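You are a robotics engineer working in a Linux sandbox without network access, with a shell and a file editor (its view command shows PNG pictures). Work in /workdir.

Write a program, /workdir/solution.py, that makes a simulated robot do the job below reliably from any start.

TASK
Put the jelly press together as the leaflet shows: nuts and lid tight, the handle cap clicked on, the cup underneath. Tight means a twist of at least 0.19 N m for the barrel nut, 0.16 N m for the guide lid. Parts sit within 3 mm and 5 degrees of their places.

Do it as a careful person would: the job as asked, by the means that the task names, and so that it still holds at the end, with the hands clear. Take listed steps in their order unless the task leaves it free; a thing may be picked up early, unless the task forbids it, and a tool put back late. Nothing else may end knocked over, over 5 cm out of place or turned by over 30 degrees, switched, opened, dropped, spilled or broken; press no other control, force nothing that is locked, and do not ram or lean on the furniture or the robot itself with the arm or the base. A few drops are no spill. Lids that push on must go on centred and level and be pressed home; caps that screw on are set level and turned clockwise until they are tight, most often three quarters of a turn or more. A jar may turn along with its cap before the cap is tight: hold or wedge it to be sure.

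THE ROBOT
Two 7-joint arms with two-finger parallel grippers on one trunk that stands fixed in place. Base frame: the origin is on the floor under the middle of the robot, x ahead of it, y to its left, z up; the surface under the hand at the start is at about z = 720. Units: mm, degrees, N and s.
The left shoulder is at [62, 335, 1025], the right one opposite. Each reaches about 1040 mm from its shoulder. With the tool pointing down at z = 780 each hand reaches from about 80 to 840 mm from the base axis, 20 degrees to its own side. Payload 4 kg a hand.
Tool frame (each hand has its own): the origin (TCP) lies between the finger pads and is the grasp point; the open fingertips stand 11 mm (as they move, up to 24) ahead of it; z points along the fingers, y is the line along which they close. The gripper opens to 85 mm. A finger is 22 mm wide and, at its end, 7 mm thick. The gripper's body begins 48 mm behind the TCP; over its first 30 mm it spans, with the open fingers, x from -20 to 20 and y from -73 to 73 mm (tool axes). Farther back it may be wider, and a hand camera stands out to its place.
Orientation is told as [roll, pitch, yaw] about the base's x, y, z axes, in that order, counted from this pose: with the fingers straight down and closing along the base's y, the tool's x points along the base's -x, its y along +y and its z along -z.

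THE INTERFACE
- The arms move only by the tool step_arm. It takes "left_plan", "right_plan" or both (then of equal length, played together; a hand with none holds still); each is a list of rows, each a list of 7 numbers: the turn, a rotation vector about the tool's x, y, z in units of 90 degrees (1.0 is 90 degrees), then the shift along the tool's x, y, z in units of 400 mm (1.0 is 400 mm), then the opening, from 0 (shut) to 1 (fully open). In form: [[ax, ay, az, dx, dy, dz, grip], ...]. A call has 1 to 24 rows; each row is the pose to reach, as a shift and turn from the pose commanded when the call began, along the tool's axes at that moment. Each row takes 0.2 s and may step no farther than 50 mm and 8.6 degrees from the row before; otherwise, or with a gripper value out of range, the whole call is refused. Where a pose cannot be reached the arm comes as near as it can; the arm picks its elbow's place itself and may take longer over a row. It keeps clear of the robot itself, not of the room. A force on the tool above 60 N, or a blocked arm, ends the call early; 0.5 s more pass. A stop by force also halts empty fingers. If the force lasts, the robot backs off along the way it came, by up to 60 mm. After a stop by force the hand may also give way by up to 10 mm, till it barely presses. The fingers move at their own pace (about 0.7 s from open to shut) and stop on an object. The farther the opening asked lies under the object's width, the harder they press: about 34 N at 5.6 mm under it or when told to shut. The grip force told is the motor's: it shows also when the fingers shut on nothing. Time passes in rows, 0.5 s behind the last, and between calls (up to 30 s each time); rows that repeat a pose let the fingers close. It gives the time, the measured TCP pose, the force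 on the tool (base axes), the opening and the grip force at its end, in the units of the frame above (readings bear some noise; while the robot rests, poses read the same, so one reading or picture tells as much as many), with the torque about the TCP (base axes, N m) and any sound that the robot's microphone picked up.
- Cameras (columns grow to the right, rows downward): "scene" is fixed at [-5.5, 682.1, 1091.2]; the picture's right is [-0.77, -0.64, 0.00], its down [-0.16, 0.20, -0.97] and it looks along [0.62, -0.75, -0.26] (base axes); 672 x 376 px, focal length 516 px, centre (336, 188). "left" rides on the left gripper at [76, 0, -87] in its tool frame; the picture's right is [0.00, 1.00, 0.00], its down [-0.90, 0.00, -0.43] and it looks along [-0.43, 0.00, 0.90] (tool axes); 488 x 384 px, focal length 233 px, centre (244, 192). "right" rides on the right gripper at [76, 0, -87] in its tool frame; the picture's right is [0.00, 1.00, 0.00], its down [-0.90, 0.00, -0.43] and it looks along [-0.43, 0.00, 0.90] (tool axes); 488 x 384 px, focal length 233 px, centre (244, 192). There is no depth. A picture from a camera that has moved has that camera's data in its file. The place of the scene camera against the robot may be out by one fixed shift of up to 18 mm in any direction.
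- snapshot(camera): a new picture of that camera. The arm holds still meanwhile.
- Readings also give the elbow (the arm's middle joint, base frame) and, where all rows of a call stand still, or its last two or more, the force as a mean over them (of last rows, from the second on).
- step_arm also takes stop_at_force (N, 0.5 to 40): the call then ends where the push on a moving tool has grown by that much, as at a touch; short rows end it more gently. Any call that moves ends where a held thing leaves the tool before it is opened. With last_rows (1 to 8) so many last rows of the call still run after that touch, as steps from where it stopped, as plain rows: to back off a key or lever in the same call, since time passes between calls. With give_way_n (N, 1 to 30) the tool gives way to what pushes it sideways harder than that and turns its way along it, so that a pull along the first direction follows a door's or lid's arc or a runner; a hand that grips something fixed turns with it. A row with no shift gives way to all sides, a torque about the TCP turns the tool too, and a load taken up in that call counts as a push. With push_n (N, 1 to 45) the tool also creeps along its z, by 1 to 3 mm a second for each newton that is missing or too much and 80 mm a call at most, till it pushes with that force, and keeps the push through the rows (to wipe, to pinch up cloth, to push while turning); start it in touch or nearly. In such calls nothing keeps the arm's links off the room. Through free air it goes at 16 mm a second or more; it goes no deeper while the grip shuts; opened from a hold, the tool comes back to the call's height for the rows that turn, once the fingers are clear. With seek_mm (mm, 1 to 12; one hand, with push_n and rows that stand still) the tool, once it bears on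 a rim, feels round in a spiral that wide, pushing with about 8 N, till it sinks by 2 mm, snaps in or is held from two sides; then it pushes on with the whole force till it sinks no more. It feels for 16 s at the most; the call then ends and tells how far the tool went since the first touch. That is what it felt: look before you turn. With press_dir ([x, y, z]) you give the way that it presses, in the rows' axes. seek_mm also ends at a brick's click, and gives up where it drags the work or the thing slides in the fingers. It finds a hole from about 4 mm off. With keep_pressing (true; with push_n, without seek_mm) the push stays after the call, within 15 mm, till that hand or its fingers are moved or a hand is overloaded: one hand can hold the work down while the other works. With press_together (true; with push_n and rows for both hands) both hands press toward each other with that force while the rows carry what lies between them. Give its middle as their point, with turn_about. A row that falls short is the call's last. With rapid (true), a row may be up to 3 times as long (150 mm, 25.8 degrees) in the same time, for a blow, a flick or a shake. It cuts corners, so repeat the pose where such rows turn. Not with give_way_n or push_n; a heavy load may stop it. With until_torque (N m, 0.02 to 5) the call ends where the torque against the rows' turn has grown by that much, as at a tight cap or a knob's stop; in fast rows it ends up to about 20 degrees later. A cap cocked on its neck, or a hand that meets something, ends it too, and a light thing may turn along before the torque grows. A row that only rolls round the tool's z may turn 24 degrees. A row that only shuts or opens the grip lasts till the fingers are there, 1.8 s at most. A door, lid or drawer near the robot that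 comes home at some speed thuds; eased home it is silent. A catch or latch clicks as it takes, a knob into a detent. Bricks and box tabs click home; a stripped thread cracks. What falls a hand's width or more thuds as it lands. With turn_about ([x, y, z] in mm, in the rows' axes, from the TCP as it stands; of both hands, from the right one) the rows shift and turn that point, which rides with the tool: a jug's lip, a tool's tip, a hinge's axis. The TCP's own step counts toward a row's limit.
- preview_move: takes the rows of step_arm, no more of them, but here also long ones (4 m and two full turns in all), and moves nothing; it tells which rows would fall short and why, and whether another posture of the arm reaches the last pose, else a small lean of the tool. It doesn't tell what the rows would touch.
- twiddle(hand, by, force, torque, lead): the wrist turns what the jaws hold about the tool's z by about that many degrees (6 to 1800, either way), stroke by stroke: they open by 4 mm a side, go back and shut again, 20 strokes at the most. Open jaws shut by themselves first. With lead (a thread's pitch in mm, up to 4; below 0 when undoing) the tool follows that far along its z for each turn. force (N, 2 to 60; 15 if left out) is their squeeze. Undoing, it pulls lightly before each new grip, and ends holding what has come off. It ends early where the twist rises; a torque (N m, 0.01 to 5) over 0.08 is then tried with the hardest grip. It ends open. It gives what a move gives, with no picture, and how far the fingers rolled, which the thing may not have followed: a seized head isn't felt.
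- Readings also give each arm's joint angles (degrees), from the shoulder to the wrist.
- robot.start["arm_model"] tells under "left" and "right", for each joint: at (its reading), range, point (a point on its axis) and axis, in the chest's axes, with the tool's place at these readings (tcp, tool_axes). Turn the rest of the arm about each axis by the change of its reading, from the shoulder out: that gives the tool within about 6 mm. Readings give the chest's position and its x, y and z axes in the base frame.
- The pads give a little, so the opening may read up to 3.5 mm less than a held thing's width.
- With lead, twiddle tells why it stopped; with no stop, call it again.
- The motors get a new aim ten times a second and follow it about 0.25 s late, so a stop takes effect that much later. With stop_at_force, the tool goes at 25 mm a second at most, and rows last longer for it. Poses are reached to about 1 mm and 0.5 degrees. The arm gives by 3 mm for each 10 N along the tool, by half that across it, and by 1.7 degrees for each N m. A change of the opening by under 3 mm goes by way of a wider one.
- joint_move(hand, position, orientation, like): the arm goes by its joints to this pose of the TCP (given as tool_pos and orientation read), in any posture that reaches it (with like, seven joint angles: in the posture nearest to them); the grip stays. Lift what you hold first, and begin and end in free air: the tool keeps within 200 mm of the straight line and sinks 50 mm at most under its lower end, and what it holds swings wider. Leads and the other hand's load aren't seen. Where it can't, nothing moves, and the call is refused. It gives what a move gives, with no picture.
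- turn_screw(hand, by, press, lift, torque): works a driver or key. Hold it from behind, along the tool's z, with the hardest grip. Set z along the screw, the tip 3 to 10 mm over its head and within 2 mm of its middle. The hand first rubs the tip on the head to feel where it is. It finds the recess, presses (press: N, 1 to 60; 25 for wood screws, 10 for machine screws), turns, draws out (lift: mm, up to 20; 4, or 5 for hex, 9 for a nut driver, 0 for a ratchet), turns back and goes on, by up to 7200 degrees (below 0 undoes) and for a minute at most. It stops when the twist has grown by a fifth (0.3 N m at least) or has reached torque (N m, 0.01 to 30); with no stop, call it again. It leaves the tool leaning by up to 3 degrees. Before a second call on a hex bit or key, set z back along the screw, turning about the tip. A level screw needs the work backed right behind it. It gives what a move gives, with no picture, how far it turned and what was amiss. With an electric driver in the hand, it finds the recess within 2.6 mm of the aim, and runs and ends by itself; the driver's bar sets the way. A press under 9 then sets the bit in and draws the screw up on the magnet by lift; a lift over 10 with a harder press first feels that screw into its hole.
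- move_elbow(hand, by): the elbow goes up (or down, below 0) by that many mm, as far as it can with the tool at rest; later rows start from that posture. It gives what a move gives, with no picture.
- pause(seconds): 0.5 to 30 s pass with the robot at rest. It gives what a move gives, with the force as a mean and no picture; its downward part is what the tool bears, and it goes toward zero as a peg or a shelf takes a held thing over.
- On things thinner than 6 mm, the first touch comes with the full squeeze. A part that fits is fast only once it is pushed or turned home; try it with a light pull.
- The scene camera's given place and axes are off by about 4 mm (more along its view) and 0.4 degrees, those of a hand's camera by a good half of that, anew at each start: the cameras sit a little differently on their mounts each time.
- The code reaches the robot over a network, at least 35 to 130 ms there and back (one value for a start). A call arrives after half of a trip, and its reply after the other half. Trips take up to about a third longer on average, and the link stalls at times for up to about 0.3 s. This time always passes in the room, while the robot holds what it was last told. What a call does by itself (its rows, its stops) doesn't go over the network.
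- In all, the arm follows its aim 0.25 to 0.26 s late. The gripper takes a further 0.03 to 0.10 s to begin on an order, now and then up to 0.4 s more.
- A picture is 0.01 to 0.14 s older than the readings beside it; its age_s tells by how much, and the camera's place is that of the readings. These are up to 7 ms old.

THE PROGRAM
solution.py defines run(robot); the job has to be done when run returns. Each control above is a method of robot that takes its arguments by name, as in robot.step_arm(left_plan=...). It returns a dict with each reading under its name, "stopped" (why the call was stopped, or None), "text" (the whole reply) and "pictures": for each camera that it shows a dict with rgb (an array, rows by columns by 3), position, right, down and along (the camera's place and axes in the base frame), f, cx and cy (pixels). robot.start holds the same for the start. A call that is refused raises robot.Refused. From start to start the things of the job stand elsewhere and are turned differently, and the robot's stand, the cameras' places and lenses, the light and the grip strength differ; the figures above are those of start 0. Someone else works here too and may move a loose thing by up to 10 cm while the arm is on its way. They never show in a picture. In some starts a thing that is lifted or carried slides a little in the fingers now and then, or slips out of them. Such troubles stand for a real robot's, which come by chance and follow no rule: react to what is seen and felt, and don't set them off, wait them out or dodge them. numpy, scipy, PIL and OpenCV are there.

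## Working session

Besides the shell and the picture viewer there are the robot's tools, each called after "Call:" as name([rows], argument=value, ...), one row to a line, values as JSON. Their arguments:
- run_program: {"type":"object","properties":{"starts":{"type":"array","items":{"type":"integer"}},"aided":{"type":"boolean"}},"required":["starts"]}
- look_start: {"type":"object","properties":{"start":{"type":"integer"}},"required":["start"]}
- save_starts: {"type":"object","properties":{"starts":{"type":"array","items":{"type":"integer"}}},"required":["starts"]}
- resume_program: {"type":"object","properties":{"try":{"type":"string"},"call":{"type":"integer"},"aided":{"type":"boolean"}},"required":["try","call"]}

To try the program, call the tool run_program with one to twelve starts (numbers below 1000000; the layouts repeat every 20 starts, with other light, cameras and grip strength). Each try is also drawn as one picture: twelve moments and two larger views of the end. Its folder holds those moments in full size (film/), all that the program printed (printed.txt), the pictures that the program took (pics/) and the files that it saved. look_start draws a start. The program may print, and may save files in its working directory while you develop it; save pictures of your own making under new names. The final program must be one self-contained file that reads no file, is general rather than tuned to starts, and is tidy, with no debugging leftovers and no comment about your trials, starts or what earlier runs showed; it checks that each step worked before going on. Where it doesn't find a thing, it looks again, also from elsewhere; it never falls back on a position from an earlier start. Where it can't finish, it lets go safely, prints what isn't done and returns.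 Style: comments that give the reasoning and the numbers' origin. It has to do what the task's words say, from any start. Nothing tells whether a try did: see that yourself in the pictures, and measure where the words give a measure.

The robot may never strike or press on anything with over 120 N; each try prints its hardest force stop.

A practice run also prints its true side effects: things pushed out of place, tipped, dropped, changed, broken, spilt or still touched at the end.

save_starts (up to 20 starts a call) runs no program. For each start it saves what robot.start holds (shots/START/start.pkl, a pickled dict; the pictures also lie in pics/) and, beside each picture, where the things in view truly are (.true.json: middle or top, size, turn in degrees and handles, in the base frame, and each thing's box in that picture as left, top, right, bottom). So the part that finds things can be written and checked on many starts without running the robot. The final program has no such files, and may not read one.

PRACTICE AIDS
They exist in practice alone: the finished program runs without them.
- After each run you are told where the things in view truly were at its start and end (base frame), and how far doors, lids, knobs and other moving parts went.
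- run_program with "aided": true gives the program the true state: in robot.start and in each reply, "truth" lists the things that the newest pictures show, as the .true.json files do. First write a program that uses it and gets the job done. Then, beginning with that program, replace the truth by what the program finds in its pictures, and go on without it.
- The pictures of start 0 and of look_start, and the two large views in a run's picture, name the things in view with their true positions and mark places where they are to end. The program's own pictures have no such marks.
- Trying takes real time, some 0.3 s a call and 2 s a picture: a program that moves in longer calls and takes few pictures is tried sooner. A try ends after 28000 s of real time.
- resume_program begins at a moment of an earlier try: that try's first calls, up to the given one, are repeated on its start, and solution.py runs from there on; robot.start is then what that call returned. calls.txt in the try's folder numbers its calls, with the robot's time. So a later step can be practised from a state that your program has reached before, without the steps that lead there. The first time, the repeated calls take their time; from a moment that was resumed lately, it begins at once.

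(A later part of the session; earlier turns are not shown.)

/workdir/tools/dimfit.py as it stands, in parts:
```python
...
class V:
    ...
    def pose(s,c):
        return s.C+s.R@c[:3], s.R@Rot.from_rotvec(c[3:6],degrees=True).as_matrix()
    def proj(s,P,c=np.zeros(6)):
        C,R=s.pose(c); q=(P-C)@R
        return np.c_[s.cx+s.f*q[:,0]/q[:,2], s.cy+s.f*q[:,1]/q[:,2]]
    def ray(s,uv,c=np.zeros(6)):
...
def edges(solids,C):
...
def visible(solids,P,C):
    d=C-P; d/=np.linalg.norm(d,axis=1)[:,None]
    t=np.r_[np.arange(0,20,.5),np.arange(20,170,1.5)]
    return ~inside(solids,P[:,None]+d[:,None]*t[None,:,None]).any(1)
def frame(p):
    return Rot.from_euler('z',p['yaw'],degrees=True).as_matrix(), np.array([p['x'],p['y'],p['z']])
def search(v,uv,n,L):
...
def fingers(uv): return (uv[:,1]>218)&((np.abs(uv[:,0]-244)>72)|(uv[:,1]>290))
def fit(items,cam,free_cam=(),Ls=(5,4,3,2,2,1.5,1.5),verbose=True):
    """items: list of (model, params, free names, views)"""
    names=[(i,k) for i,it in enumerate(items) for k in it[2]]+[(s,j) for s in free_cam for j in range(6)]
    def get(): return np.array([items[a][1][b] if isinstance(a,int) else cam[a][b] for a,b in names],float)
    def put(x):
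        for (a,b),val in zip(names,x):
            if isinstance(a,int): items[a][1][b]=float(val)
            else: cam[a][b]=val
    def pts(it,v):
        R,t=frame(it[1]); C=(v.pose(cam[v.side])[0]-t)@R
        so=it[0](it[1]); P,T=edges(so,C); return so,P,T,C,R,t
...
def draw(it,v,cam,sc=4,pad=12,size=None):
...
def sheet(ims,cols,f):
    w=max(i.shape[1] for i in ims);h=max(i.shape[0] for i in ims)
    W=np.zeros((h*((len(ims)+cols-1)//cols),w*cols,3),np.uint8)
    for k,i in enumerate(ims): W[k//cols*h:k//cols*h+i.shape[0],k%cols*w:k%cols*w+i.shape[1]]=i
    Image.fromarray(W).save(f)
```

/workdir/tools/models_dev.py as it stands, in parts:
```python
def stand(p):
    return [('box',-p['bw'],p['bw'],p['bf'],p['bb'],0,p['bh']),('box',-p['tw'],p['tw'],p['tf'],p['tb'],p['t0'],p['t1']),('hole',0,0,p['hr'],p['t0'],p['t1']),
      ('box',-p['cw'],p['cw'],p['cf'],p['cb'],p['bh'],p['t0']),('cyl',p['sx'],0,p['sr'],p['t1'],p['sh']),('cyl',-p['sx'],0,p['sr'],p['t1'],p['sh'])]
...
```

View /workdir/view/a.png

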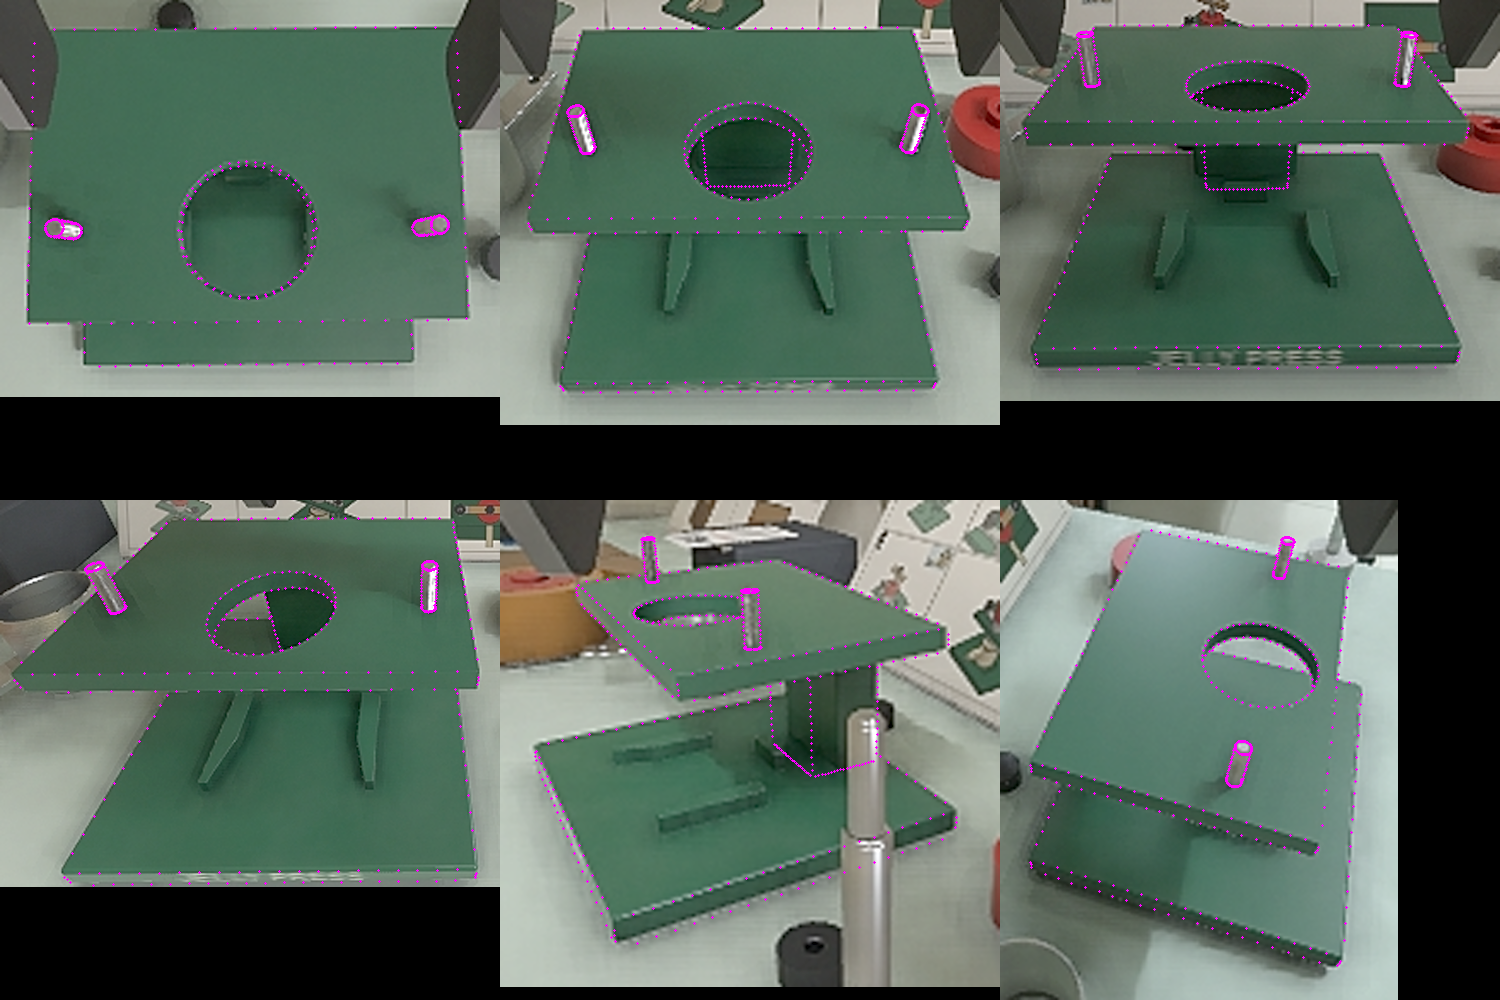

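```bash
cd /workdir; cat > lib1.py <<'EOF'
import numpy as np, math, json, pickle
from scipy.spatial.transform import Rotation as Rot
R0 = np.diag([-1.0, 1.0, -1.0])
def ori2R(o): return Rot.from_euler('xyz', o, degrees=True).as_matrix() @ R0
def R2ori(R): return Rot.from_matrix(R @ R0.T).as_euler('xyz', degrees=True)
def Rz(a): return Rot.from_euler('z', a, degrees=True).as_matrix()
def wrap(a): return (a+180) % 360-180
CAM = np.array([76., 0, -87])
class Bot:
    def __init__(s, robot):
        s.robot = robot; s.r = robot.start
    def call(s, name, **kw):
        r = getattr(s.robot, name)(**kw)
        if 'left_tool_pos' in r: s.r = r
        return r
class Arm:
    def __init__(s, bot, side):
        s.bot, s.side = bot, side
        s.g = min(1.0, bot.r[side+'_gripper_width']/85)
        s.sh = np.array([61., 335 if side == 'left' else -335, 1025])
    @property
    def p(s): return np.array(s.bot.r[s.side+'_tool_pos'], float)
    @property
    def o(s): return np.array(s.bot.r[s.side+'_orientation'], float)
    @property
    def R(s): return ori2R(s.o)
    @property
    def q(s): return np.array(s.bot.r[s.side+'_joint angles'], float)
    @property
    def F(s): return np.array(s.bot.r[s.side+'_wrist_force'], float)
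    @property
    def T(s): return np.array(s.bot.r[s.side+'_wrist_torque'], float)
    @property
    def w(s): return s.bot.r[s.side+'_gripper_width']
    def st(s): 
        r=s.bot.r
        return 't%.1f p%s o%s F%s T%s w%.1f gf%.1f stop=%s'%(r['time'],s.p.tolist(),s.o.tolist(),s.F.tolist(),s.T.tolist(),s.w,r[s.side+'_grasp_force'],r['stopped'])
    def azim(s, p, R):
        w = p-309.5*R[:, 2]-s.sh
        return math.degrees(math.atan2(w[1], w[0]))
    def reach(s, p, o):
        return np.linalg.norm(np.asarray(p)-309.5*ori2R(o)[:, 2]-s.sh)
    def row(s, p, R, g):
        rv = Rot.from_matrix(s.R.T @ R).as_rotvec(degrees=True)/90
        d = s.R.T @ (np.asarray(p)-s.p)/400
        return [float(v) for v in (*rv, *d, g)]
    def move(s, p=None, o=None, g=None, step=40, rstep=8, hold=0, unwind=True, **kw):
        p0, o0 = s.p, s.o
        p = p0 if p is None else np.asarray(p, float); o = o0 if o is None else np.asarray(o, float); g = s.g if g is None else g
        do = wrap(o-o0)
        if unwind:
            j7 = s.q[6]*(1 if s.side == 'left' else -1)+wrap(s.azim(p, ori2R(o))-s.azim(p0, s.R))
            do[2] = min((do[2]+k for k in (-360, 0, 360)), key=lambda d: max(abs(j7-d), 172)*10+abs(d)/100)
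        n = max(1, math.ceil(max(np.linalg.norm(p-p0)/step, np.linalg.norm(do)/rstep)))
        P = [(p0+(p-p0)*(i+1)/n, ori2R(o0+do*(i+1)/n)) for i in range(n)]
        P += [P[-1]]*hold
        while P:
            c, P = P[:20], P[20:]
            if np.linalg.norm(c[0][0]-s.p) > 49 or np.linalg.norm(s.row(*c[0], 0)[:3])*90 > 8.55:
                print('fell short', s.st()); return s.bot.r
            r = s.bot.call('step_arm', **{s.side+'_plan': [s.row(a, b, g) for a, b in c]}, **kw)
            s.g = g
            if r['stopped']:
                return r
        return r
    def fine(s, p, o, n=3):
        for i in range(n):
            e = np.linalg.norm(s.p-p); a = np.abs(wrap(s.o-o)).max()
            if e < .18 and a < .11: break
            s.move(p, o, unwind=False)
    def snap(s): return s.bot.call('snapshot', camera=s.side)['pictures'][s.side]
def lookpose(tgt, dist, pitch, yaw, up=0.15):
    R = ori2R([0, pitch, yaw])
    d = R @ np.array([-0.43, 0, 0.9025])-up*(R @ np.array([-0.9025, 0, -0.43]))
    return np.array(tgt)-d/np.linalg.norm(d)*dist-R @ CAM
EOF
cat > explore3.py <<'EOF'
def look(A, tgt, dist, pitch, yaw, tag='', safe=None):
    p = lookpose(tgt, dist, pitch, yaw); o = np.array([0, pitch, yaw])
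    if A.reach(p, o) > 715: print('skip', tag, pitch, yaw); return
    if safe:
        A.move([A.p[0], A.p[1], max(safe, A.p[2])], unwind=False); A.move([p[0], p[1], max(safe, p[2])], o, rstep=7.5)
    A.move(p, o, rstep=7.5)
    e0 = (A.p-p).round(1), wrap(A.o-o).round(1)
    A.fine(p, o, 1)
    A.snap()
    print(tag, pitch, yaw, 'err', *e0, '->', (A.p-p).round(1), wrap(A.o-o).round(1), A.q, A.bot.r['time'])
def run(robot):
    B = Bot(robot); L = Arm(B, 'left'); A = Arm(B, 'right')
    r = robot.preview_move(right_plan=[[0,0,0,-0.5,0.2,0.2,1],[0,0,1,-1,0.2,0.2,1]]); print(r)
    r = robot.preview_move(right_plan=[[0,0,0,-0.1,0.2,0.2,1]]); print(r)
    L.move([300, 450, 1100], [0,0,-90])
    for yaw, pitch, d in [(0,-20,260),(-45,0,230),(-90,-15,260),(-135,10,230),(180,10,250),(135,10,230),(90,-25,260),(90,15,200)]:
        look(A, [440,18,800], d, pitch, yaw, 'stand', safe=None)
    for name, tgt, d, vs in [('lid',(579,-114,740),150,[(90,-20),(180,15),(-90,0)]),('plunger',(449,-110,800),200,[(-90,0),(0,-30),(90,-30)]),('cup',(282,-120,745),170,[(90,-15),(-90,-10),(180,20)]),
                         ('nuts',(280,16,730),140,[(180,20),(90,-20),(-90,-20)]),('cap',(205,31,730),140,[(-90,-20),(90,-20)]),('bar',(289,99,730),150,[(-90,-20),(180,10)])]:
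        for yaw, pitch in vs: look(A, tgt, d, pitch, yaw, name, safe=930)
    A.move([A.p[0], A.p[1], 1000]); A.move([300,-450,1100], [0,0,90])
    for yaw, pitch, d in [(-90,-20,260),(180,5,250),(90,-10,230),(45,10,220)]:
        look(L, [440,18,800], d, pitch, yaw, 'stand', safe=None)
    for name, tgt, d, vs in [('barrel',(489,183,755),175,[(90,10),(180,-5),(-90,-20),(30,-20)]),('basket',(278,202,760),160,[(90,-20),(180,20),(-90,-20)])]:
        for yaw, pitch in vs: look(L, tgt, d, pitch, yaw, name, safe=930)
    L.move([L.p[0], L.p[1], 1000]); L.move([330,-40,900], [0,0,90])
    for g in (1, .7, .5, .3, .12, 0):
        L.move(g=g, hold=3); L.snap(); print(g, L.st())
EOF
cat lib1.py explore3.py > solution.py
```

```text
(no output)
```

Call:
run_program(starts=[4])

```text
start 4: the program ran to its end; ended at 243 s after 179 calls; force stops 0; side effects: none; picture: runs/004_start4/film.png
truly, at the start (base frame, mm): press stand middle [450.0, 18.0, 779.0], turned -90.0 degrees; catch cup middle [282.0, -120.0, 741.0], turned 91.0 degrees; press barrel middle [489.0, 183.0, 750.0], turned 177.0 degrees; pierced basket middle [278.0, 202.0, 753.0], turned 161.0 degrees; plunger middle [449.0, -110.0, 784.0], turned -29.0 degrees; handle bar middle [289.0, 99.0, 727.0], turned -53.0 degrees; barrel nut middle [257.0, 14.0, 728.0], turned 165.0 degrees; barrel nut middle [302.0, 18.0, 728.0], turned -75.0 degrees; guide lid middle [579.0, -114.0, 736.0], turned 0.0 degrees; handle cap middle [205.0, 31.0, 728.0], turned 53.0 degrees; address label middle [568.0, 326.0, 795.0], turned -90.0 degrees; red tape gun middle [372.0, 323.0, 749.0], turned 2.0 degrees; label feeder middle [601.0, 326.0, 757.0], turned -90.0 degrees; leaflet middle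 [733.0, 27.0, 853.0], turned -89.0 degrees
truly, at the end (base frame, mm): press stand middle [450.0, 18.0, 779.0], turned -90.0 degrees; catch cup middle [282.0, -120.0, 741.0], turned 91.0 degrees; press barrel middle [489.0, 183.0, 750.0], turned 177.0 degrees; pierced basket middle [278.0, 202.0, 753.0], turned 161.0 degrees; plunger middle [449.0, -110.0, 784.0], turned -29.0 degrees; handle bar middle [330.0, 43.0, 727.0], turned -53.0 degrees; barrel nut middle [257.0, 14.0, 728.0], turned 165.0 degrees; barrel nut middle [302.0, 18.0, 728.0], turned -75.0 degrees; guide lid middle [579.0, -114.0, 736.0], turned 0.0 degrees; handle cap middle [205.0, 31.0, 728.0], turned 53.0 degrees; red tape gun middle [372.0, 323.0, 749.0], turned 2.0 degrees; leaflet middle [733.0, 27.0, 853.0], turned -89.0 degrees; address label middle [568.0, 326.0, 795.0], turned -90.0 degrees
truly, parts that move: brown carton right wall turns from 90 (shut) to 0 (open) degrees: 2 at the start, 2 to 2 on the way, 2 at the end; brown carton right bottom flap turns from 90 (shut) to 0 (open) degrees: -0 at the start, -0 to -0 on the way, -0 at the end; brown carton back wall turns from 90 (shut) to 0 (open) degrees: 178 at the start, 178 to 178 on the way, 178 at the end; brown carton back bottom flap turns from 90 (shut) to 0 (open) degrees: 0 at the start, 0 to 0 on the way, 0 at the end; brown carton back top flap turns from 90 (shut) to 0 (open) degrees: 0 at the start, 0 to 0 on the way, 0 at the end; brown carton right top flap turns from 90 (shut) to 0 (open) degrees: -0 at the start, -0 to -0 on the way, -0 at the end
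8.0
bar -20 -90 err [-0.8 -0.2  0.1] [-0.1  0.1  0.1] -> [-0.3  0.6  0.5] [-0.1  0.2  0.1] [ 39.3  67.2 -60.2  76.7  54.2  88.4 -13. ] 147.9
bar 10 180 err [-0.9 -1.5 -0.9] [0.2 0.  0. ] -> [0.2 0.5 0.2] [0.1 0.  0. ] [  48.8   47.3  -37.1  104.2   53.8   46.8 -117.7] 155.0
stand -20 -90 err [ 0.4  2.3 -1.4] [-0.1  0.4  0. ] -> [-0.3 -1.3 -0. ] [ 0.2 -0.3 -0.1] [   1.    23.3  -28.1  102.9   -9.9   47.4 -110.1] 165.8
stand 5 180 err [ 1.  -1.4 -0.1] [-0.1  0.  -0.1] -> [-0.   0.4 -0.3] [ 0.  -0.1  0.1] [ 16.8  31.1 -40.2  91.2  26.4  63.3 -64.1] 169.9
stand -10 90 err [-1.7 -0.1  0.7] [0.3 0.1 0.2] -> [-0.1  0.7 -0.1] [-0.4 -0.2 -0.1] [ 17.4  48.3 -56.6  76.3  43.1  85.8  15.5] 173.9
stand 10 45 err [ 1.4  0.9 -0.6] [0.  0.4 0.1] -> [-1.  -0.7  0.4] [ 0.2 -0.3  0.2] [ -5.6  56.4 -76.1  83.6  45.7  78.1  65.1] 176.9
barrel 10 90 err [-0.5  0.3  2.2] [ 0.1 -0.3 -0.3] -> [-0.3  0.1 -0.4] [-0.3  0.2  0.2] [-31.5  53.2 -65.4 105.8  49.6  52.5  36.4] 181.5
barrel -5 180 err [-0.2  0.2 -1.5] [ 0.  -0.2 -0.2] -> [ 0.4 -0.4  0.9] [ 0.1 -0.1 -0.2] [ -7.1  42.2 -40.6  99.2  29.3  55.  -45.1] 187.9
barrel -20 -90 err [-0.5 -1.7  1.2] [-0.1 -0.2 -0.2] -> [ 0.5  0.8 -0. ] [ 0.  -0.1 -0.1] [-14.4  37.4 -28.  106.6  -5.6  36.6 -93.6] 194.4
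barrel -20 30 err [ 0.5 -2.2 -2.6] [-0.1  0.1  0. ] -> [0.8 1.3 0.7] [-0.2  0.2  0.1] [-11.2  52.3 -68.6 113.7  78.   69.3  55.2] 205.7
basket -20 90 err [-0.7 -0.7 -0.7] [ 0.3 -0.2 -0.4] -> [1.1 1.1 0.2] [-0.1 -0.1  0.3] [  5.3  39.9 -58.2 127.6  49.3  62.4  -8.9] 211.2
basket 20 180 err [  0.5   0.7 114.7] [-0.1 -0.1  0. ] -> [6.00e-01 1.00e-01 1.12e+02] [ 0.  -0.1  0. ] [ -67.5   13.5 -134.6  145.1   41.8   44.4  -97.7] 218.8
basket -20 -90 err [-0.2  2.6  0.1] [0.  0.3 0. ] -> [ 0.  -0.9  0.2] [-0.1 -0.1  0. ] [-132.5  -28.4 -119.2  144.2  -65.7   49.9  -22.1] 225.2
1 t234.3 p[331.5, -40.3, 901.1] o[-0.1, 0.3, 90.4] F[-1.0, 0.0, -0.2] T[0.0, 0.02, 0.0] w85.2 gf0.1 stop=None
0.7 t236.3 p[331.5, -40.3, 901.2] o[-0.1, 0.3, 90.4] F[1.0, 0.6, 0.2] T[-0.04, 0.01, -0.01] w59.2 gf0.0 stop=None
0.5 t238.0 p[331.5, -40.3, 901.2] o[-0.1, 0.3, 90.4] F[-0.5, -0.6, 0.6] T[0.0, 0.04, 0.04] w42.4 gf0.0 stop=None
0.3 t239.7 p[331.5, -40.3, 901.2] o[-0.1, 0.3, 90.4] F[-0.8, 0.1, -0.5] T[0.02, -0.02, -0.01] w25.4 gf0.0 stop=None
0.12 t241.3 p[331.5, -40.3, 901.2] o[-0.1, 0.3, 90.4] F[-0.5, -0.3, -0.1] T[0.0, 0.0, 0.0] w10.2 gf0.0 stop=None
0 t243.0 p[331.5, -40.3, 901.2] o[-0.1, 0.3, 90.4] F[0.0, 0.6, 0.2] T[-0.02, -0.02, -0.02] w0.0 gf17.1 stop=None
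```

```bash
cd /workdir; head -32 runs/004_start4/printed.txt | cut -c1-900; ls runs/004_start4/pics/*.png | xargs -n1 basename | tr '\n' ' '
```

```text
{'stopped': None, 'text': 'right hand would fall short: row 2 (row 2: joint 4 at its end (1 is at the shoulder); short by 127.0 mm and 57.0 degrees; no clear posture reaches the last pose from here)', 'right hand would fall short': 'row 2 (row 2: joint 4 at its end (1 is at the shoulder); short by 127.0 mm and 57.0 degrees; no clear posture reaches the last pose from here)', 'pictures': {}}
{'stopped': None, 'text': 'every row is in reach', 'every row is in reach': '', 'pictures': {}}
stand -20 0 err [-1.7 -0.6 -1. ] [-0.2  0.1  0.1] -> [ 1.6 -0.1  0.7] [0.  0.  0.2] [ 30.   26.  -38.7 101.7  42.2  56.   91.7] 10.9
stand 0 -45 err [ 1.8  1.3 -0. ] [ 0.2  0.2 -0.3] -> [-0.9  0.4  0.2] [-0.1  0.   0.3] [ 22.4  37.7 -33.2  80.9  21.1  67.8  77.1] 13.8
stand -15 -90 err [-1.  -1.2 -0.2] [ 0.2  0.  -0.3] -> [0.6 0.4 0.2] [ 0.1  0.  -0.1] [ 43.7  46.2 -16.8  56.9  20.2  91.1  31.1] 16.7
stand 10 -135 err [ 0.9 -0.3  1. ] [-0.1  0.2  0.2] -> [-0.6  0.6 -0.7] [ 0.1 -0.4 -0.2] [ 33.6  24.6 -11.7  99.7   6.6  46.7  -3.2] 19.7
stand 10 180 err [ 0.1 -1.3  0.7] [-0.2  0.3  0.1] -> [-0.4  0.5 -0.5] [ 0.1 -0.4 -0.2] [ 51.1  25.7   2.5  92.8   7.6  55.5 -53. ] 22.3
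stand 10 135 err [0.2 0.  0.1] [-0.2 -0.1  0.2] -> [ 0.3 -0.2  0.1] [ 0.3  0.1 -0.2] [ 60.4  34.6  14.3  82.    2.3  65.2 -94.7] 24.9
stand -25 90 err [-0.3 -0.6  0.6] [-0.3  0.   0.2] -> [-0.5  0.7 -0.6] [ 0.2 -0.2  0.1] [ 29.5  21.9  11.2 105.3 -37.2  50.8 -85.9] 28.2
stand 15 90 err [0.2 0.5 0.6] [-0.3  0.3 -0.1] -> [ 0.3 -0.  -0.4] [0.2 0.1 0.1] [  62.5   49.3   25.3   63.2   -8.3   81.3 -131.5] 31.1
lid -20 90 err [-1.6  2.6 -1.6] [ 0.2 -0.2  0. ] -> [0.9 0.4 0.4] [-0.3  0.   0.2] [ 18.7  46.7   9.5  87.6 -37.   47.6 -76.5] 36.1
lid 15 180 err [2.2 1.  5.7] [-1.   0.2 -0.4] -> [ 2.5 -0.1  4.7] [-1.1  0.2 -0.6] [ 31.5  39.7   5.2 105.8   8.1  20.9 -35.5] 42.9
lid 0 -90 err [-0.4  1.7 -1.3] [-0.1 -0.1  0.2] -> [ 0.1 -1.1  0.1] [ 0.1  0.2 -0.2] [  8.4  49.4 -19.4  82.3  18.6  51.3  56.7] 50.0
plunger 0 -90 err [-0.1  1.4 -0.3] [-0.1 -0.3  0.4] -> [ 0.3 -1.1 -0.7] [-0.1  0.1 -0.3] [ 10.4  28.8 -24.1  99.8  13.8  54.4  49.6] 54.4
plunger -30 0 err [-0.8 -0.2 -0.9] [-0.3  0.2  0.1] -> [1.  0.4 0.9] [ 0.3  0.  -0.7] [ 27.1  18.8 -25.6 128.5  68.7  33.1  70. ] 60.1
plunger -30 90 err [-0.4  0.  -0.7] [-0.2 -0.2  0.4] -> [-0.6 -0.1  0.2] [ 0.   0.3 -0.3] [ 13.9  25.7  13.1 113.6 -47.8  51.3 -58.3] 70.9
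cup -15 90 err [-1.1 -0.2 -2.2] [0.2 0.3 0.1] -> [0.  0.1 0.8] [ 0.  -0.2  0.2] [ 30.3  20.7  -0.8 138.6 -45.8  17.9 -77.5] 75.4
cup -10 -90 err [-1.5 -0.8  1.5] [-0.1  0.1 -0.2] -> [ 0.5  0.4 -0.7] [ 0.   0.2 -0.2] [ 39.6  26.5 -11.1 125.   18.4  38.   24.5] 84.6
cup 20 180 err [-1.1  0.9 -0.8] [ 0.5 -0.1 -0.3] -> [-0.9  0.8 -0.5] [ 0.4  0.  -0.3] [  24.1   63.2  -85.6  145.    81.7   85.4 -166.7] 95.5
nuts 20 180 err [ 0.   1.  -0.2] [-0.2  0.1  0.1] -> [0.  0.4 0.3] [-0.3  0.1  0.1] [  35.1   70.9  -75.   123.6   90.3   85.5 -156.4] 100.8
nuts -20 90 err [ 0.5 -1.5  1.1] [0.  0.2 0.2] -> [-0.3  0.5 -0.6] [-0.1  0.2  0.3] [   6.7   97.4 -106.2  125.2   99.7   92.3  141.2] 113.3
nuts -20 -90 err [-0.2  0.3  0.1] [-0.5 -0.2  0.1] -> [-0.3 -0.5  0.3] [0.2 0.2 0.4] [ 27.8  66.7 -67.5  96.7  59.5  85.  -22.7] 123.3
cap -20 -90 err [-2.5  0.7 -0.9] [-0.3  0.   0.1] -> [ 1.3  0.3 -0.7] [-0.3  0.1  0. ] [ 35.8  65.7 -66.7  99.2  55.8  81.6 -31.5] 128.3
cap -20 90 err [-1.3 -0.7  0.2] [ 0.1 -0.1  0. ] -> [0.7 0.5 0.2] [ 0.1 -0.1 -0.1] [  16.3   91.  -100.5  130.6  100.6   87.5  123.6] 138.0
bar -20 -90 err [-0.8 -0.2  0.1] [-0.1  0.1  0.1] -> [-0.3  0.6  0.5] [-0.1  0.2  0.1] [ 39.3  67.2 -60.2  76.7  54.2  88.4 -13. ] 147.9
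bar 10 180 err [-0.9 -1.5 -0.9] [0.2 0.  0. ] -> [0.2 0.5 0.2] [0.1 0.  0. ] [  48.8   47.3  -37.1  104.2   53.8   46.8 -117.7] 155.0
stand -20 -90 err [ 0.4  2.3 -1.4] [-0.1  0.4  0. ] -> [-0.3 -1.3 -0. ] [ 0.2 -0.3 -0.1] [   1.    23.3  -28.1  102.9   -9.9   47.4 -110.1] 165.8
stand 5 180 err [ 1.  -1.4 -0.1] [-0.1  0.  -0.1] -> [-0.   0.4 -0.3] [ 0.  -0.1  0.1] [ 16.8  31.1 -40.2  91.2  26.4  63.3 -64.1] 169.9
stand -10 90 err [-1.7 -0.1  0.7] [0.3 0.1 0.2] -> [-0.1  0.7 -0.1] [-0.4 -0.2 -0.1] [ 17.4  48.3 -56.6  76.3  43.1  85.8  15.5] 173.9
stand 10 45 err [ 1.4  0.9 -0.6] [0.  0.4 0.1] -> [-1.  -0.7  0.4] [ 0.2 -0.3  0.2] [ -5.6  56.4 -76.1  83.6  45.7  78.1  65.1] 176.9
barrel 10 90 err [-0.5  0.3  2.2] [ 0.1 -0.3 -0.3] -> [-0.3  0.1 -0.4] [-0.3  0.2  0.2] [-31.5  53.2 -65.4 105.8  49.6  52.5  36.4] 181.5
barrel -5 180 err [-0.2  0.2 -1.5] [ 0.  -0.2 -0.2] -> [ 0.4 -0.4  0.9] [ 0.1 -0.1 -0.2] [ -7.1  42.2 -40.6  99.2  29.3  55.  -45.1] 187.9
000_left.png 000_right.png 000_scene.png 008_right.png 012_right.png 015_right.png 019_right.png 022_right.png 026_right.png 029_right.png 033_right.png 039_right.png 045_right.png 051_right.png 057_right.png 063_right.png 071_right.png 076_right.png 084_right.png 091_right.png 097_right.png 105_right.png 112_right.png 118_right.png 125_right.png 132_right.png 138_right.png 144_left.png 147_left.png 151_left.png 154_left.png 159_left.png 165_left.png 171_left.png 178_left.png 183_left.png 189_left.png 194_left.png 200_left.png 202_left.png 204_left.png 206_left.png 208_left.png 210_left.png 
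```

```bash
cd /workdir; cat > tools/dims2.py <<'EOF'
import sys; sys.path.insert(0,'tools')
from dimfit import *
from models_dev import *
import pickle,glob
fs=[f for f in sorted(glob.glob('runs/004_start4/pics/*.png')) if '000_' not in f]
W=[V(f) for f in fs]
ps=dict(x=440,y=18,z=720,yaw=-90,bw=85,bf=-65,bb=85,bh=12,tw=82,tf=-34,tb=79,t0=87,t1=97,hr=25.8,cw=25,cf=55,cb=79,sx=66,sr=3,sh=119)
cam={'left':np.zeros(6),'right':np.zeros(6)}
vs=W[0:8]+W[24:28]
it=(stand,ps,['x','y','yaw'],vs)
fit([it],cam,['right','left'],Ls=(8,6,4,3,3,2,2))
it=(stand,ps,[k for k in ps if k not in('z','sr','sh')],vs)
fit([it],cam,['right','left'],Ls=(2,2,2,1.5,1.5))
sheet([draw(it,x,cam,size=440) for x in it[3]],4,'view/a.png')
pickle.dump((ps,cam),open('tools/st.pkl','wb'))
EOF
time python3 tools/dims2.py
```

```text
rms 0.4250555705550064 n 2456.003430943686
stand {'x': 439.37, 'y': 17.44, 'z': 720, 'yaw': -90.18, 'bw': 85, 'bf': -65, 'bb': 85, 'bh': 12, 'tw': 82, 'tf': -34, 'tb': 79, 't0': 87, 't1': 97, 'hr': 25.8, 'cw': 25, 'cf': 55, 'cb': 79, 'sx': 66, 'sr': 3, 'sh': 119}
{'left': [0.59, 1.24, -1.94, 0.03, -0.04, -0.03], 'right': [3.31, 2.67, -2.31, 0.01, -0.18, 0.24]}
rms 0.33346340380932543 n 2327.7356814338295
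stand {'x': 439.45, 'y': 17.6, 'z': 720, 'yaw': -90.16, 'bw': 85.51, 'bf': -65.63, 'bb': 86.21, 'bh': 13.73, 'tw': 83.46, 'tf': -34.42, 'tb': 79.5, 't0': 88.28, 't1': 97.9, 'hr': 26.26, 'cw': 29.58, 'cf': 58.33, 'cb': 79.0, 'sx': 66.65, 'sr': 3, 'sh': 119}
{'left': [0.56, 1.72, -5.28, -0.08, -0.0, -0.07], 'right': [3.23, 1.56, -6.02, -0.44, -0.14, 0.25]}
real	0m5.245s
user	0m5.443s
sys	0m0.392s
```

View /workdir/view/a.png

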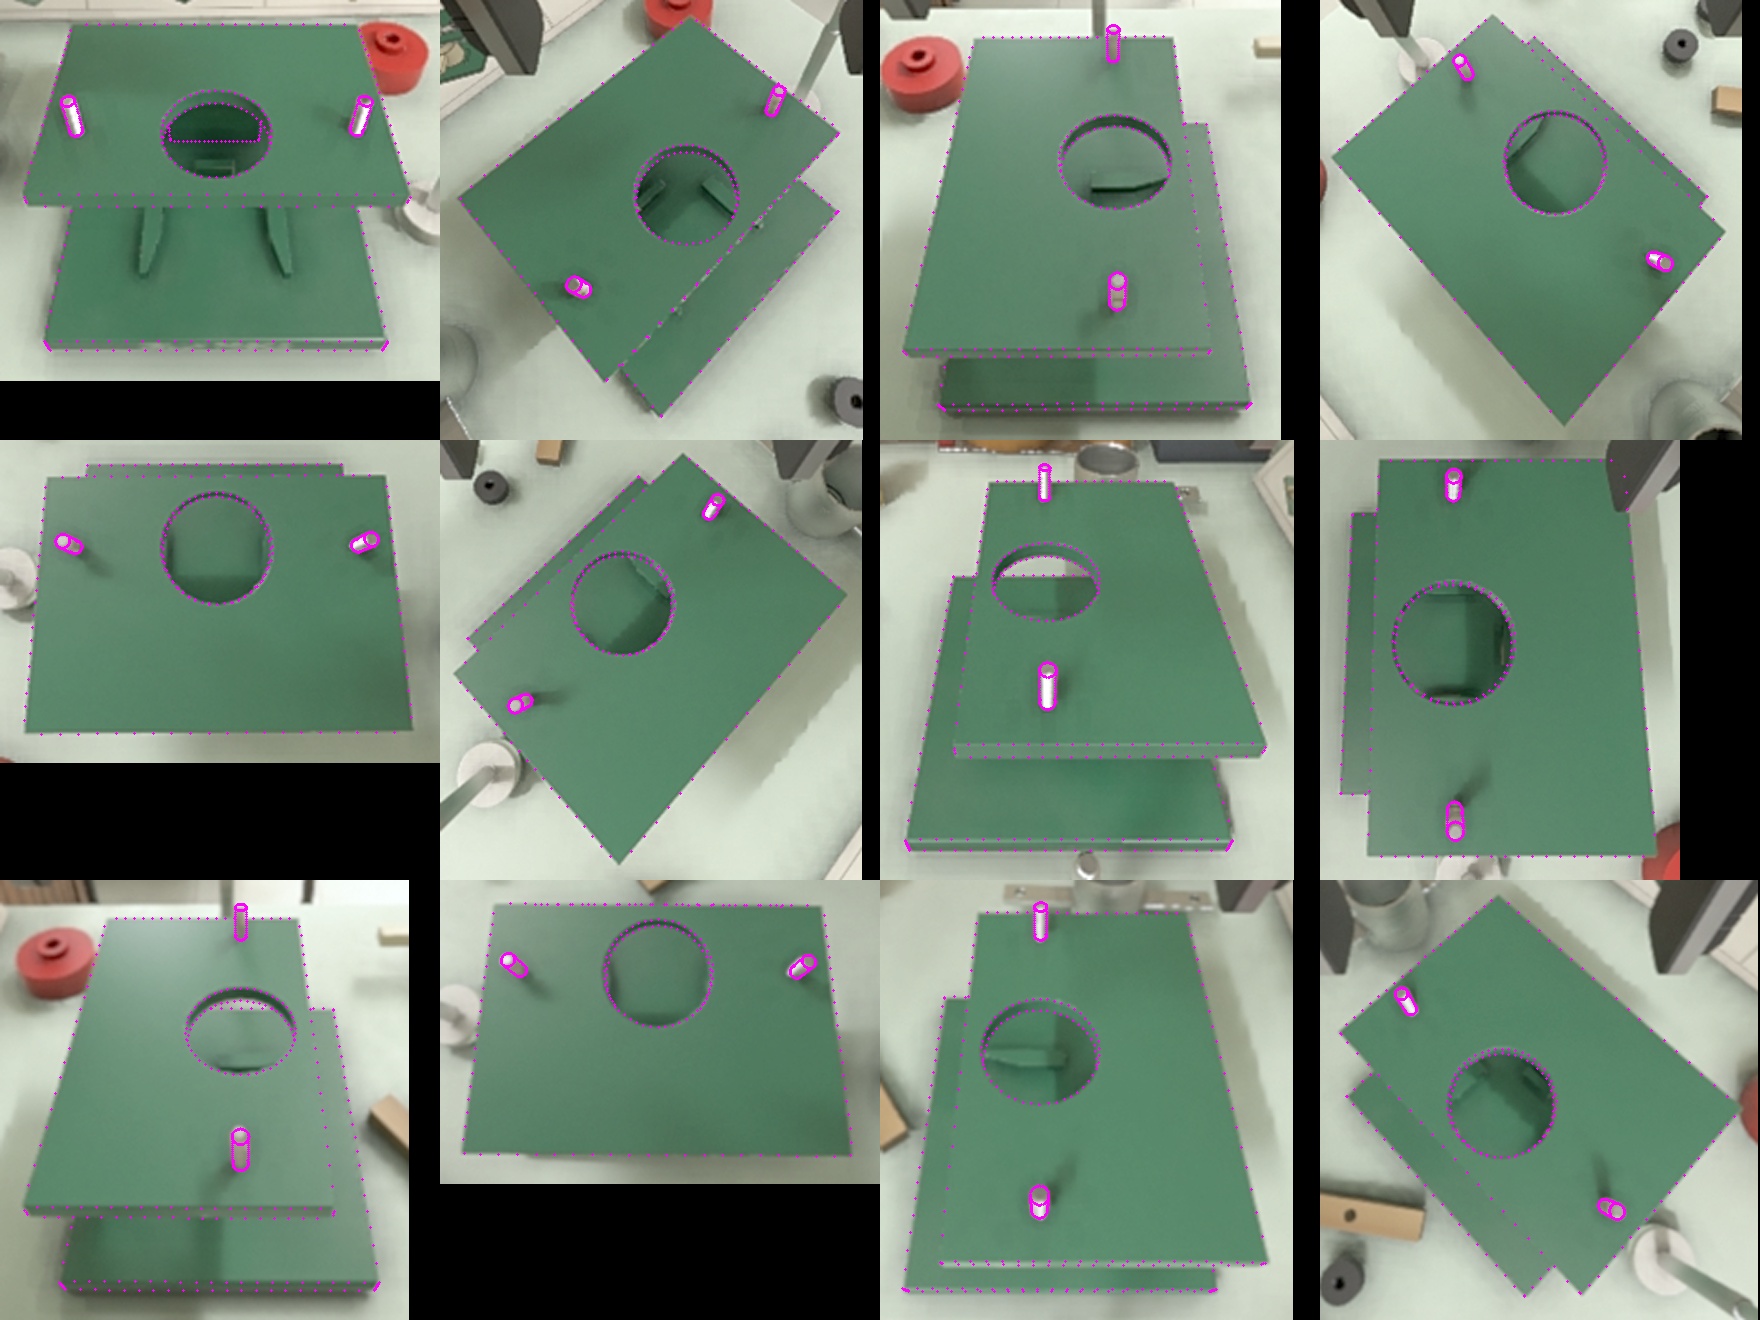

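```bash
cd /workdir; python3 - <<'EOF'
import re
s=open('tools/dimfit.py').read()
s=s.replace("""        return np.c_[s.cx+s.f*q[:,0]/q[:,2], s.cy+s.f*q[:,1]/q[:,2]]""","""        x=q[:,:2]/q[:,2:]
        if len(c)>6: x=x*(1+c[6]/100+c[7]/100*(x*x).sum(1))[:,None]
        return np.array([s.cx,s.cy])+s.f*x""")
s=s.replace("for j in range(6)]","for j in range(len(cam[s]))]")
open('tools/dimfit.py','w').write(s)
EOF
cat > tools/dims3.py <<'EOF'
import sys; sys.path.insert(0,'tools')
from dimfit import *
import dimfit
from models_dev import *
import pickle,glob
fs=[f for f in sorted(glob.glob('runs/004_start4/pics/*.png')) if '000_' not in f]
W=[V(f) for f in fs]
ps,cam=pickle.load(open('tools/st.pkl','rb'))
cam={k:np.r_[v,0,0] for k,v in cam.items()}
vs=W[0:8]+W[24:28]
it=(stand,ps,[k for k in ps if k not in('z','sr','sh')],vs)
fit([it],cam,['right','left'],Ls=(2,2,2,1.5,1.5,1.5,1.5,1.5))
pickle.dump((ps,cam),open('tools/st2.pkl','wb'))
# per view residual pose
for v in vs:
    p=dict(ps); fit([(stand,p,['x','y','z','yaw'],[v])],cam,[],Ls=(1.5,1.5,1.5),verbose=False)
    print(v.name[-13:],[round(p[k]-ps[k],2) for k in ('x','y','z','yaw')], json.load(open(v.name[:-4]+'.json'))['age_s'])
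EOF
time python3 tools/dims3.py
```

```text
rms 0.32197367553982037 n 2387.820002809281
stand {'x': 439.43, 'y': 17.67, 'z': 720, 'yaw': -90.06, 'bw': 86.59, 'bf': -66.65, 'bb': 88.11, 'bh': 12.61, 'tw': 83.98, 'tf': -34.63, 'tb': 80.04, 't0': 88.55, 't1': 98.35, 'hr': 26.36, 'cw': 30.1, 'cf': 59.29, 'cb': 79.0, 'sx': 66.9, 'sr': 3, 'sh': 119}
{'left': [0.86, 1.16, 1.64, -0.28, -0.08, -0.21, -3.99, -0.97], 'right': [3.07, 1.19, -2.23, -0.61, -0.08, 0.13, -2.07, -2.21]}
008_right.png [0.18, 0.19, -0.23, 0.09] 0.046
012_right.png [-0.26, 0.39, 0.07, 0.01] 0.028
015_right.png [-0.23, -0.19, -0.4, 0.07] 0.043
019_right.png [0.08, -0.04, 0.02, -0.07] 0.032
022_right.png [-0.09, -0.02, -0.17, -0.0] 0.047
026_right.png [-0.11, 0.05, 0.09, -0.08] 0.029
029_right.png [0.26, 0.1, -0.35, -0.1] 0.051
033_right.png [0.0, 0.26, 0.4, -0.03] 0.05
/144_left.png [0.13, -0.87, -0.43, -0.05] 0.026
/147_left.png [0.16, -0.62, 0.04, -0.01] 0.041
/151_left.png [0.31, -0.1, -0.26, -0.2] 0.023
/154_left.png [0.11, -0.11, 0.2, -0.05] 0.054
real	0m4.065s
user	0m4.950s
sys	0m0.133s
```

```bash
cd /workdir; cat > tools/ba.py <<'EOF'
import sys; sys.path.insert(0,'tools')
from dimfit import *
import glob, itertools
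from scipy.optimize import least_squares
run,side=sys.argv[1],sys.argv[2]
fs=[f for f in sorted(glob.glob(f'runs/{run}/pics/*{side}.png'))]
if len(sys.argv)>3: fs=fs[int(sys.argv[3]):int(sys.argv[4])]
W=[V(f) for f in fs]
sift=cv2.SIFT_create(contrastThreshold=0.02,enable_precise_upscale=True)
K=[]
for v in W:
    g=cv2.cvtColor(v.rgb,cv2.COLOR_RGB2GRAY)
    yy,xx=np.mgrid[:384,:488]; m=~fingers(np.c_[xx.ravel(),yy.ravel()]).reshape(384,488)
    k,d=sift.detectAndCompute(g,m.astype(np.uint8)); K.append((np.array([x.pt for x in k]),d))
def rays(v,uv,c):
    C,R=v.pose(c); x=(uv-[v.cx,v.cy])/v.f; y=x.copy()
    for _ in range(6): y=x/(1+c[6]/100+c[7]/100*(y*y).sum(1))[:,None]
    d=np.c_[y,np.ones(len(y))]@R.T
    return C,d/np.linalg.norm(d,axis=1)[:,None]
def err(i,j,a,b,c):
    C1,d1=rays(W[i],a,c);C2,d2=rays(W[j],b,c)
    n=np.cross(d1,d2);nn=np.linalg.norm(n,axis=1);B=C2-C1
    t1=(np.cross(B,d2)*n).sum(1)/nn**2;t2=(np.cross(B,d1)*n).sum(1)/nn**2
    return (n@B)/nn/np.hypot(t1,t2)*232,t1
M=[];bf=cv2.BFMatcher()
for i,j in itertools.combinations(range(len(W)),2):
    if K[i][1] is None or K[j][1] is None or len(K[j][1])<2 or np.linalg.norm(W[i].C-W[j].C)<20: continue
    m=[x for x,y in bf.knnMatch(K[i][1],K[j][1],k=2) if x.distance<.65*y.distance]
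    if len(m)<4: continue
    a=K[i][0][[x.queryIdx for x in m]];b=K[j][0][[x.trainIdx for x in m]]
    e,t=err(i,j,a,b,np.zeros(8));ok=(abs(e)<6)&(t>60)&(t<1500)
    if ok.sum()>=4: M.append((i,j,a[ok],b[ok]))
print(len(M),sum(len(m[2]) for m in M))
for free in (6,7,8):
    f=lambda x:np.concatenate([err(*m,np.r_[x,np.zeros(8-free)])[0] for m in M]+[x[:6]/[30,30,30,3,3,3]])
    r=least_squares(f,np.zeros(free),loss='cauchy',f_scale=.4)
    print(free,r.x.round(2),'cost',round(r.cost,1),'med',np.median(abs(r.fun)).round(3),'sd',(np.sqrt(np.diag(np.linalg.inv(r.jac.T@r.jac)))*.4).round(2))
EOF
python3 tools/ba.py 002_start2 right; python3 tools/ba.py 003_start2 right 7 40;  python3 tools/ba.py 004_start4 right; python3 tools/ba.py 004_start4 left
```

```text
70 2206
6 [ 1.654e+02  6.740e+00  3.800e-01 -3.500e-01 -3.000e-02 -6.000e-02] cost 121.1 med 0.249 sd [2.273e+01 7.400e-01 2.800e-01 5.000e-02 3.000e-02 1.000e-02]
7 [ 1.6588e+02  6.6700e+00  6.7000e-01 -3.4000e-01 -2.0000e-02 -6.0000e-02
 -1.2000e-01] cost 121.1 med 0.251 sd [2.273e+01 7.400e-01 5.300e-01 6.000e-02 3.000e-02 1.000e-02 1.900e-01]
8 [ 1.6697e+02  6.8600e+00  7.0000e-01 -3.3000e-01 -3.0000e-02 -6.0000e-02
 -1.6000e-01  8.0000e-02] cost 121.0 med 0.252 sd [2.279e+01 7.700e-01 5.300e-01 6.000e-02 3.000e-02 1.000e-02 1.900e-01
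 8.000e-02]
17 177
6 [  8.08 -13.89  -6.97   0.2    0.08  -1.02] cost 16.3 med 0.377 sd [0.9  2.11 0.87 0.12 0.08 0.08]
7 [ 1.61  4.06 -0.04  0.74  0.37 -0.49 -2.51] cost 15.7 med 0.296 sd [0.81 1.8  1.93 0.16 0.08 0.12 0.56]
8 [ 1.59  3.69  0.36  0.7   0.34 -0.52 -2.41 -0.78] cost 15.7 med 0.299 sd [0.82 1.83 2.13 0.16 0.09 0.12 0.56 1.  ]
69 684
6 [ 3.04  1.66  0.22 -0.14 -0.1   0.13] cost 54.8 med 0.221 sd [0.15 0.19 0.47 0.03 0.03 0.04]
7 [ 3.06  1.67  1.13 -0.11 -0.12  0.14 -0.26] cost 54.6 med 0.224 sd [0.15 0.19 0.81 0.04 0.03 0.04 0.2 ]
8 [ 3.06  1.66  1.17 -0.11 -0.11  0.14 -0.25 -0.04] cost 54.6 med 0.223 sd [0.15 0.2  0.81 0.04 0.03 0.04 0.2  0.15]
24 216
6 [-0.22 -0.21 -0.02 -0.25  0.11  0.19] cost 17.8 med 0.227 sd [0.37 0.42 0.92 0.08 0.06 0.08]
7 [-0.37 -0.34 -1.12 -0.29  0.14  0.17  0.42] cost 17.7 med 0.233 sd [0.38 0.42 1.25 0.07 0.07 0.08 0.4 ]
8 [-0.3  -0.05 -3.25 -0.2   0.11  0.22  0.98  1.15] cost 17.5 med 0.25 sd [0.38 0.48 1.65 0.09 0.07 0.08 0.46 0.69]
```

```bash
cd /workdir; cat > tools/dims4.py <<'EOF'
import sys; sys.path.insert(0,'tools')
from dimfit import *
import dimfit
from models_dev import *
import pickle,glob
fs=[f for f in sorted(glob.glob('runs/004_start4/pics/*.png')) if '000_' not in f]
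W=[V(f) for f in fs]
ps,cam=pickle.load(open('tools/st.pkl','rb'))
cam={'right':np.array([3.06,1.66,0.22,-.14,-.1,.13]),'left':np.array([-.22,-.2,0,-.25,.11,.19])}
vs=W[0:8]
it=(stand,ps,[k for k in ps if k not in('z','sr','sh')],vs)
fit([it],cam,[],Ls=(3,3,2,2,2,1.5,1.5,1.5,1.5,1.5))
ims=[]
for v in [vs[0],vs[1],vs[4],vs[6]]:
    R,t=frame(ps); c=cam[v.side]; C=(v.pose(c)[0]-t)@R; so=stand(ps); P,T=edges(so,C)
    ok=visible(so,P,C); P=P[ok];T=T[ok]
    uv=v.proj(P@R.T+t,c); tt=v.proj((P+.1*T)@R.T+t,c)-uv;n=np.c_[-tt[:,1],tt[:,0]]/np.linalg.norm(tt,axis=1)[:,None]
    d,g=search(v,uv,n,2)
    lo=np.maximum(uv.min(0)-12,0).astype(int);hi=np.minimum(uv.max(0)+12,[488,384]).astype(int); sc=640/max(hi-lo)
    im=cv2.resize(v.rgb[lo[1]:hi[1],lo[0]:hi[0]],None,fx=sc,fy=sc,interpolation=cv2.INTER_NEAREST)
    for p,nn,dd,gg in zip((uv-lo+.5)*sc-.5,n,d,g):
        if gg>4: cv2.line(im,tuple(p.round().astype(int).tolist()),tuple((p+nn*dd*30).round().astype(int).tolist()),(255,0,0),1)
    ims.append(im)
sheet(ims,2,'view/a.png')
v=vs[4]; print(v.rgb[150,140:175,:].T)
EOF
time python3 tools/dims4.py
```

```text
rms 0.3221290440283075 n 1749.2098059939617
stand {'x': 439.41, 'y': 17.77, 'z': 720, 'yaw': -90.03, 'bw': 83.67, 'bf': -64.34, 'bb': 88.08, 'bh': 13.62, 'tw': 81.41, 'tf': -33.65, 'tb': 77.59, 't0': 87.45, 't1': 97.15, 'hr': 25.63, 'cw': 29.3, 'cf': 57.32, 'cb': 79.0, 'sx': 65.01, 'sr': 3, 'sh': 119}
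{'right': [3.06, 1.66, 0.22, -0.14, -0.1, 0.13], 'left': [-0.22, -0.2, 0.0, -0.25, 0.11, 0.19]}
[[149 150 150 150 150 152 153 152 150 149 148 149 150 151 152 155 162 164
   80  46  47  45  47  45  45  44  40  36  36  33  31  33  32  34  37]
 [158 160 161 161 160 161 163 162 161 160 158 159 160 161 162 164 170 176
  100  74  81  80  82  79  78  76  70  64  62  56  54  55  55  60  65]
 [140 141 141 141 140 142 144 142 141 140 139 140 141 142 142 145 152 157
   79  50  56  55  56  55  54  53  48  44  42  38  36  37  38  41  45]]
real	0m2.694s
user	0m3.005s
sys	0m0.137s
```

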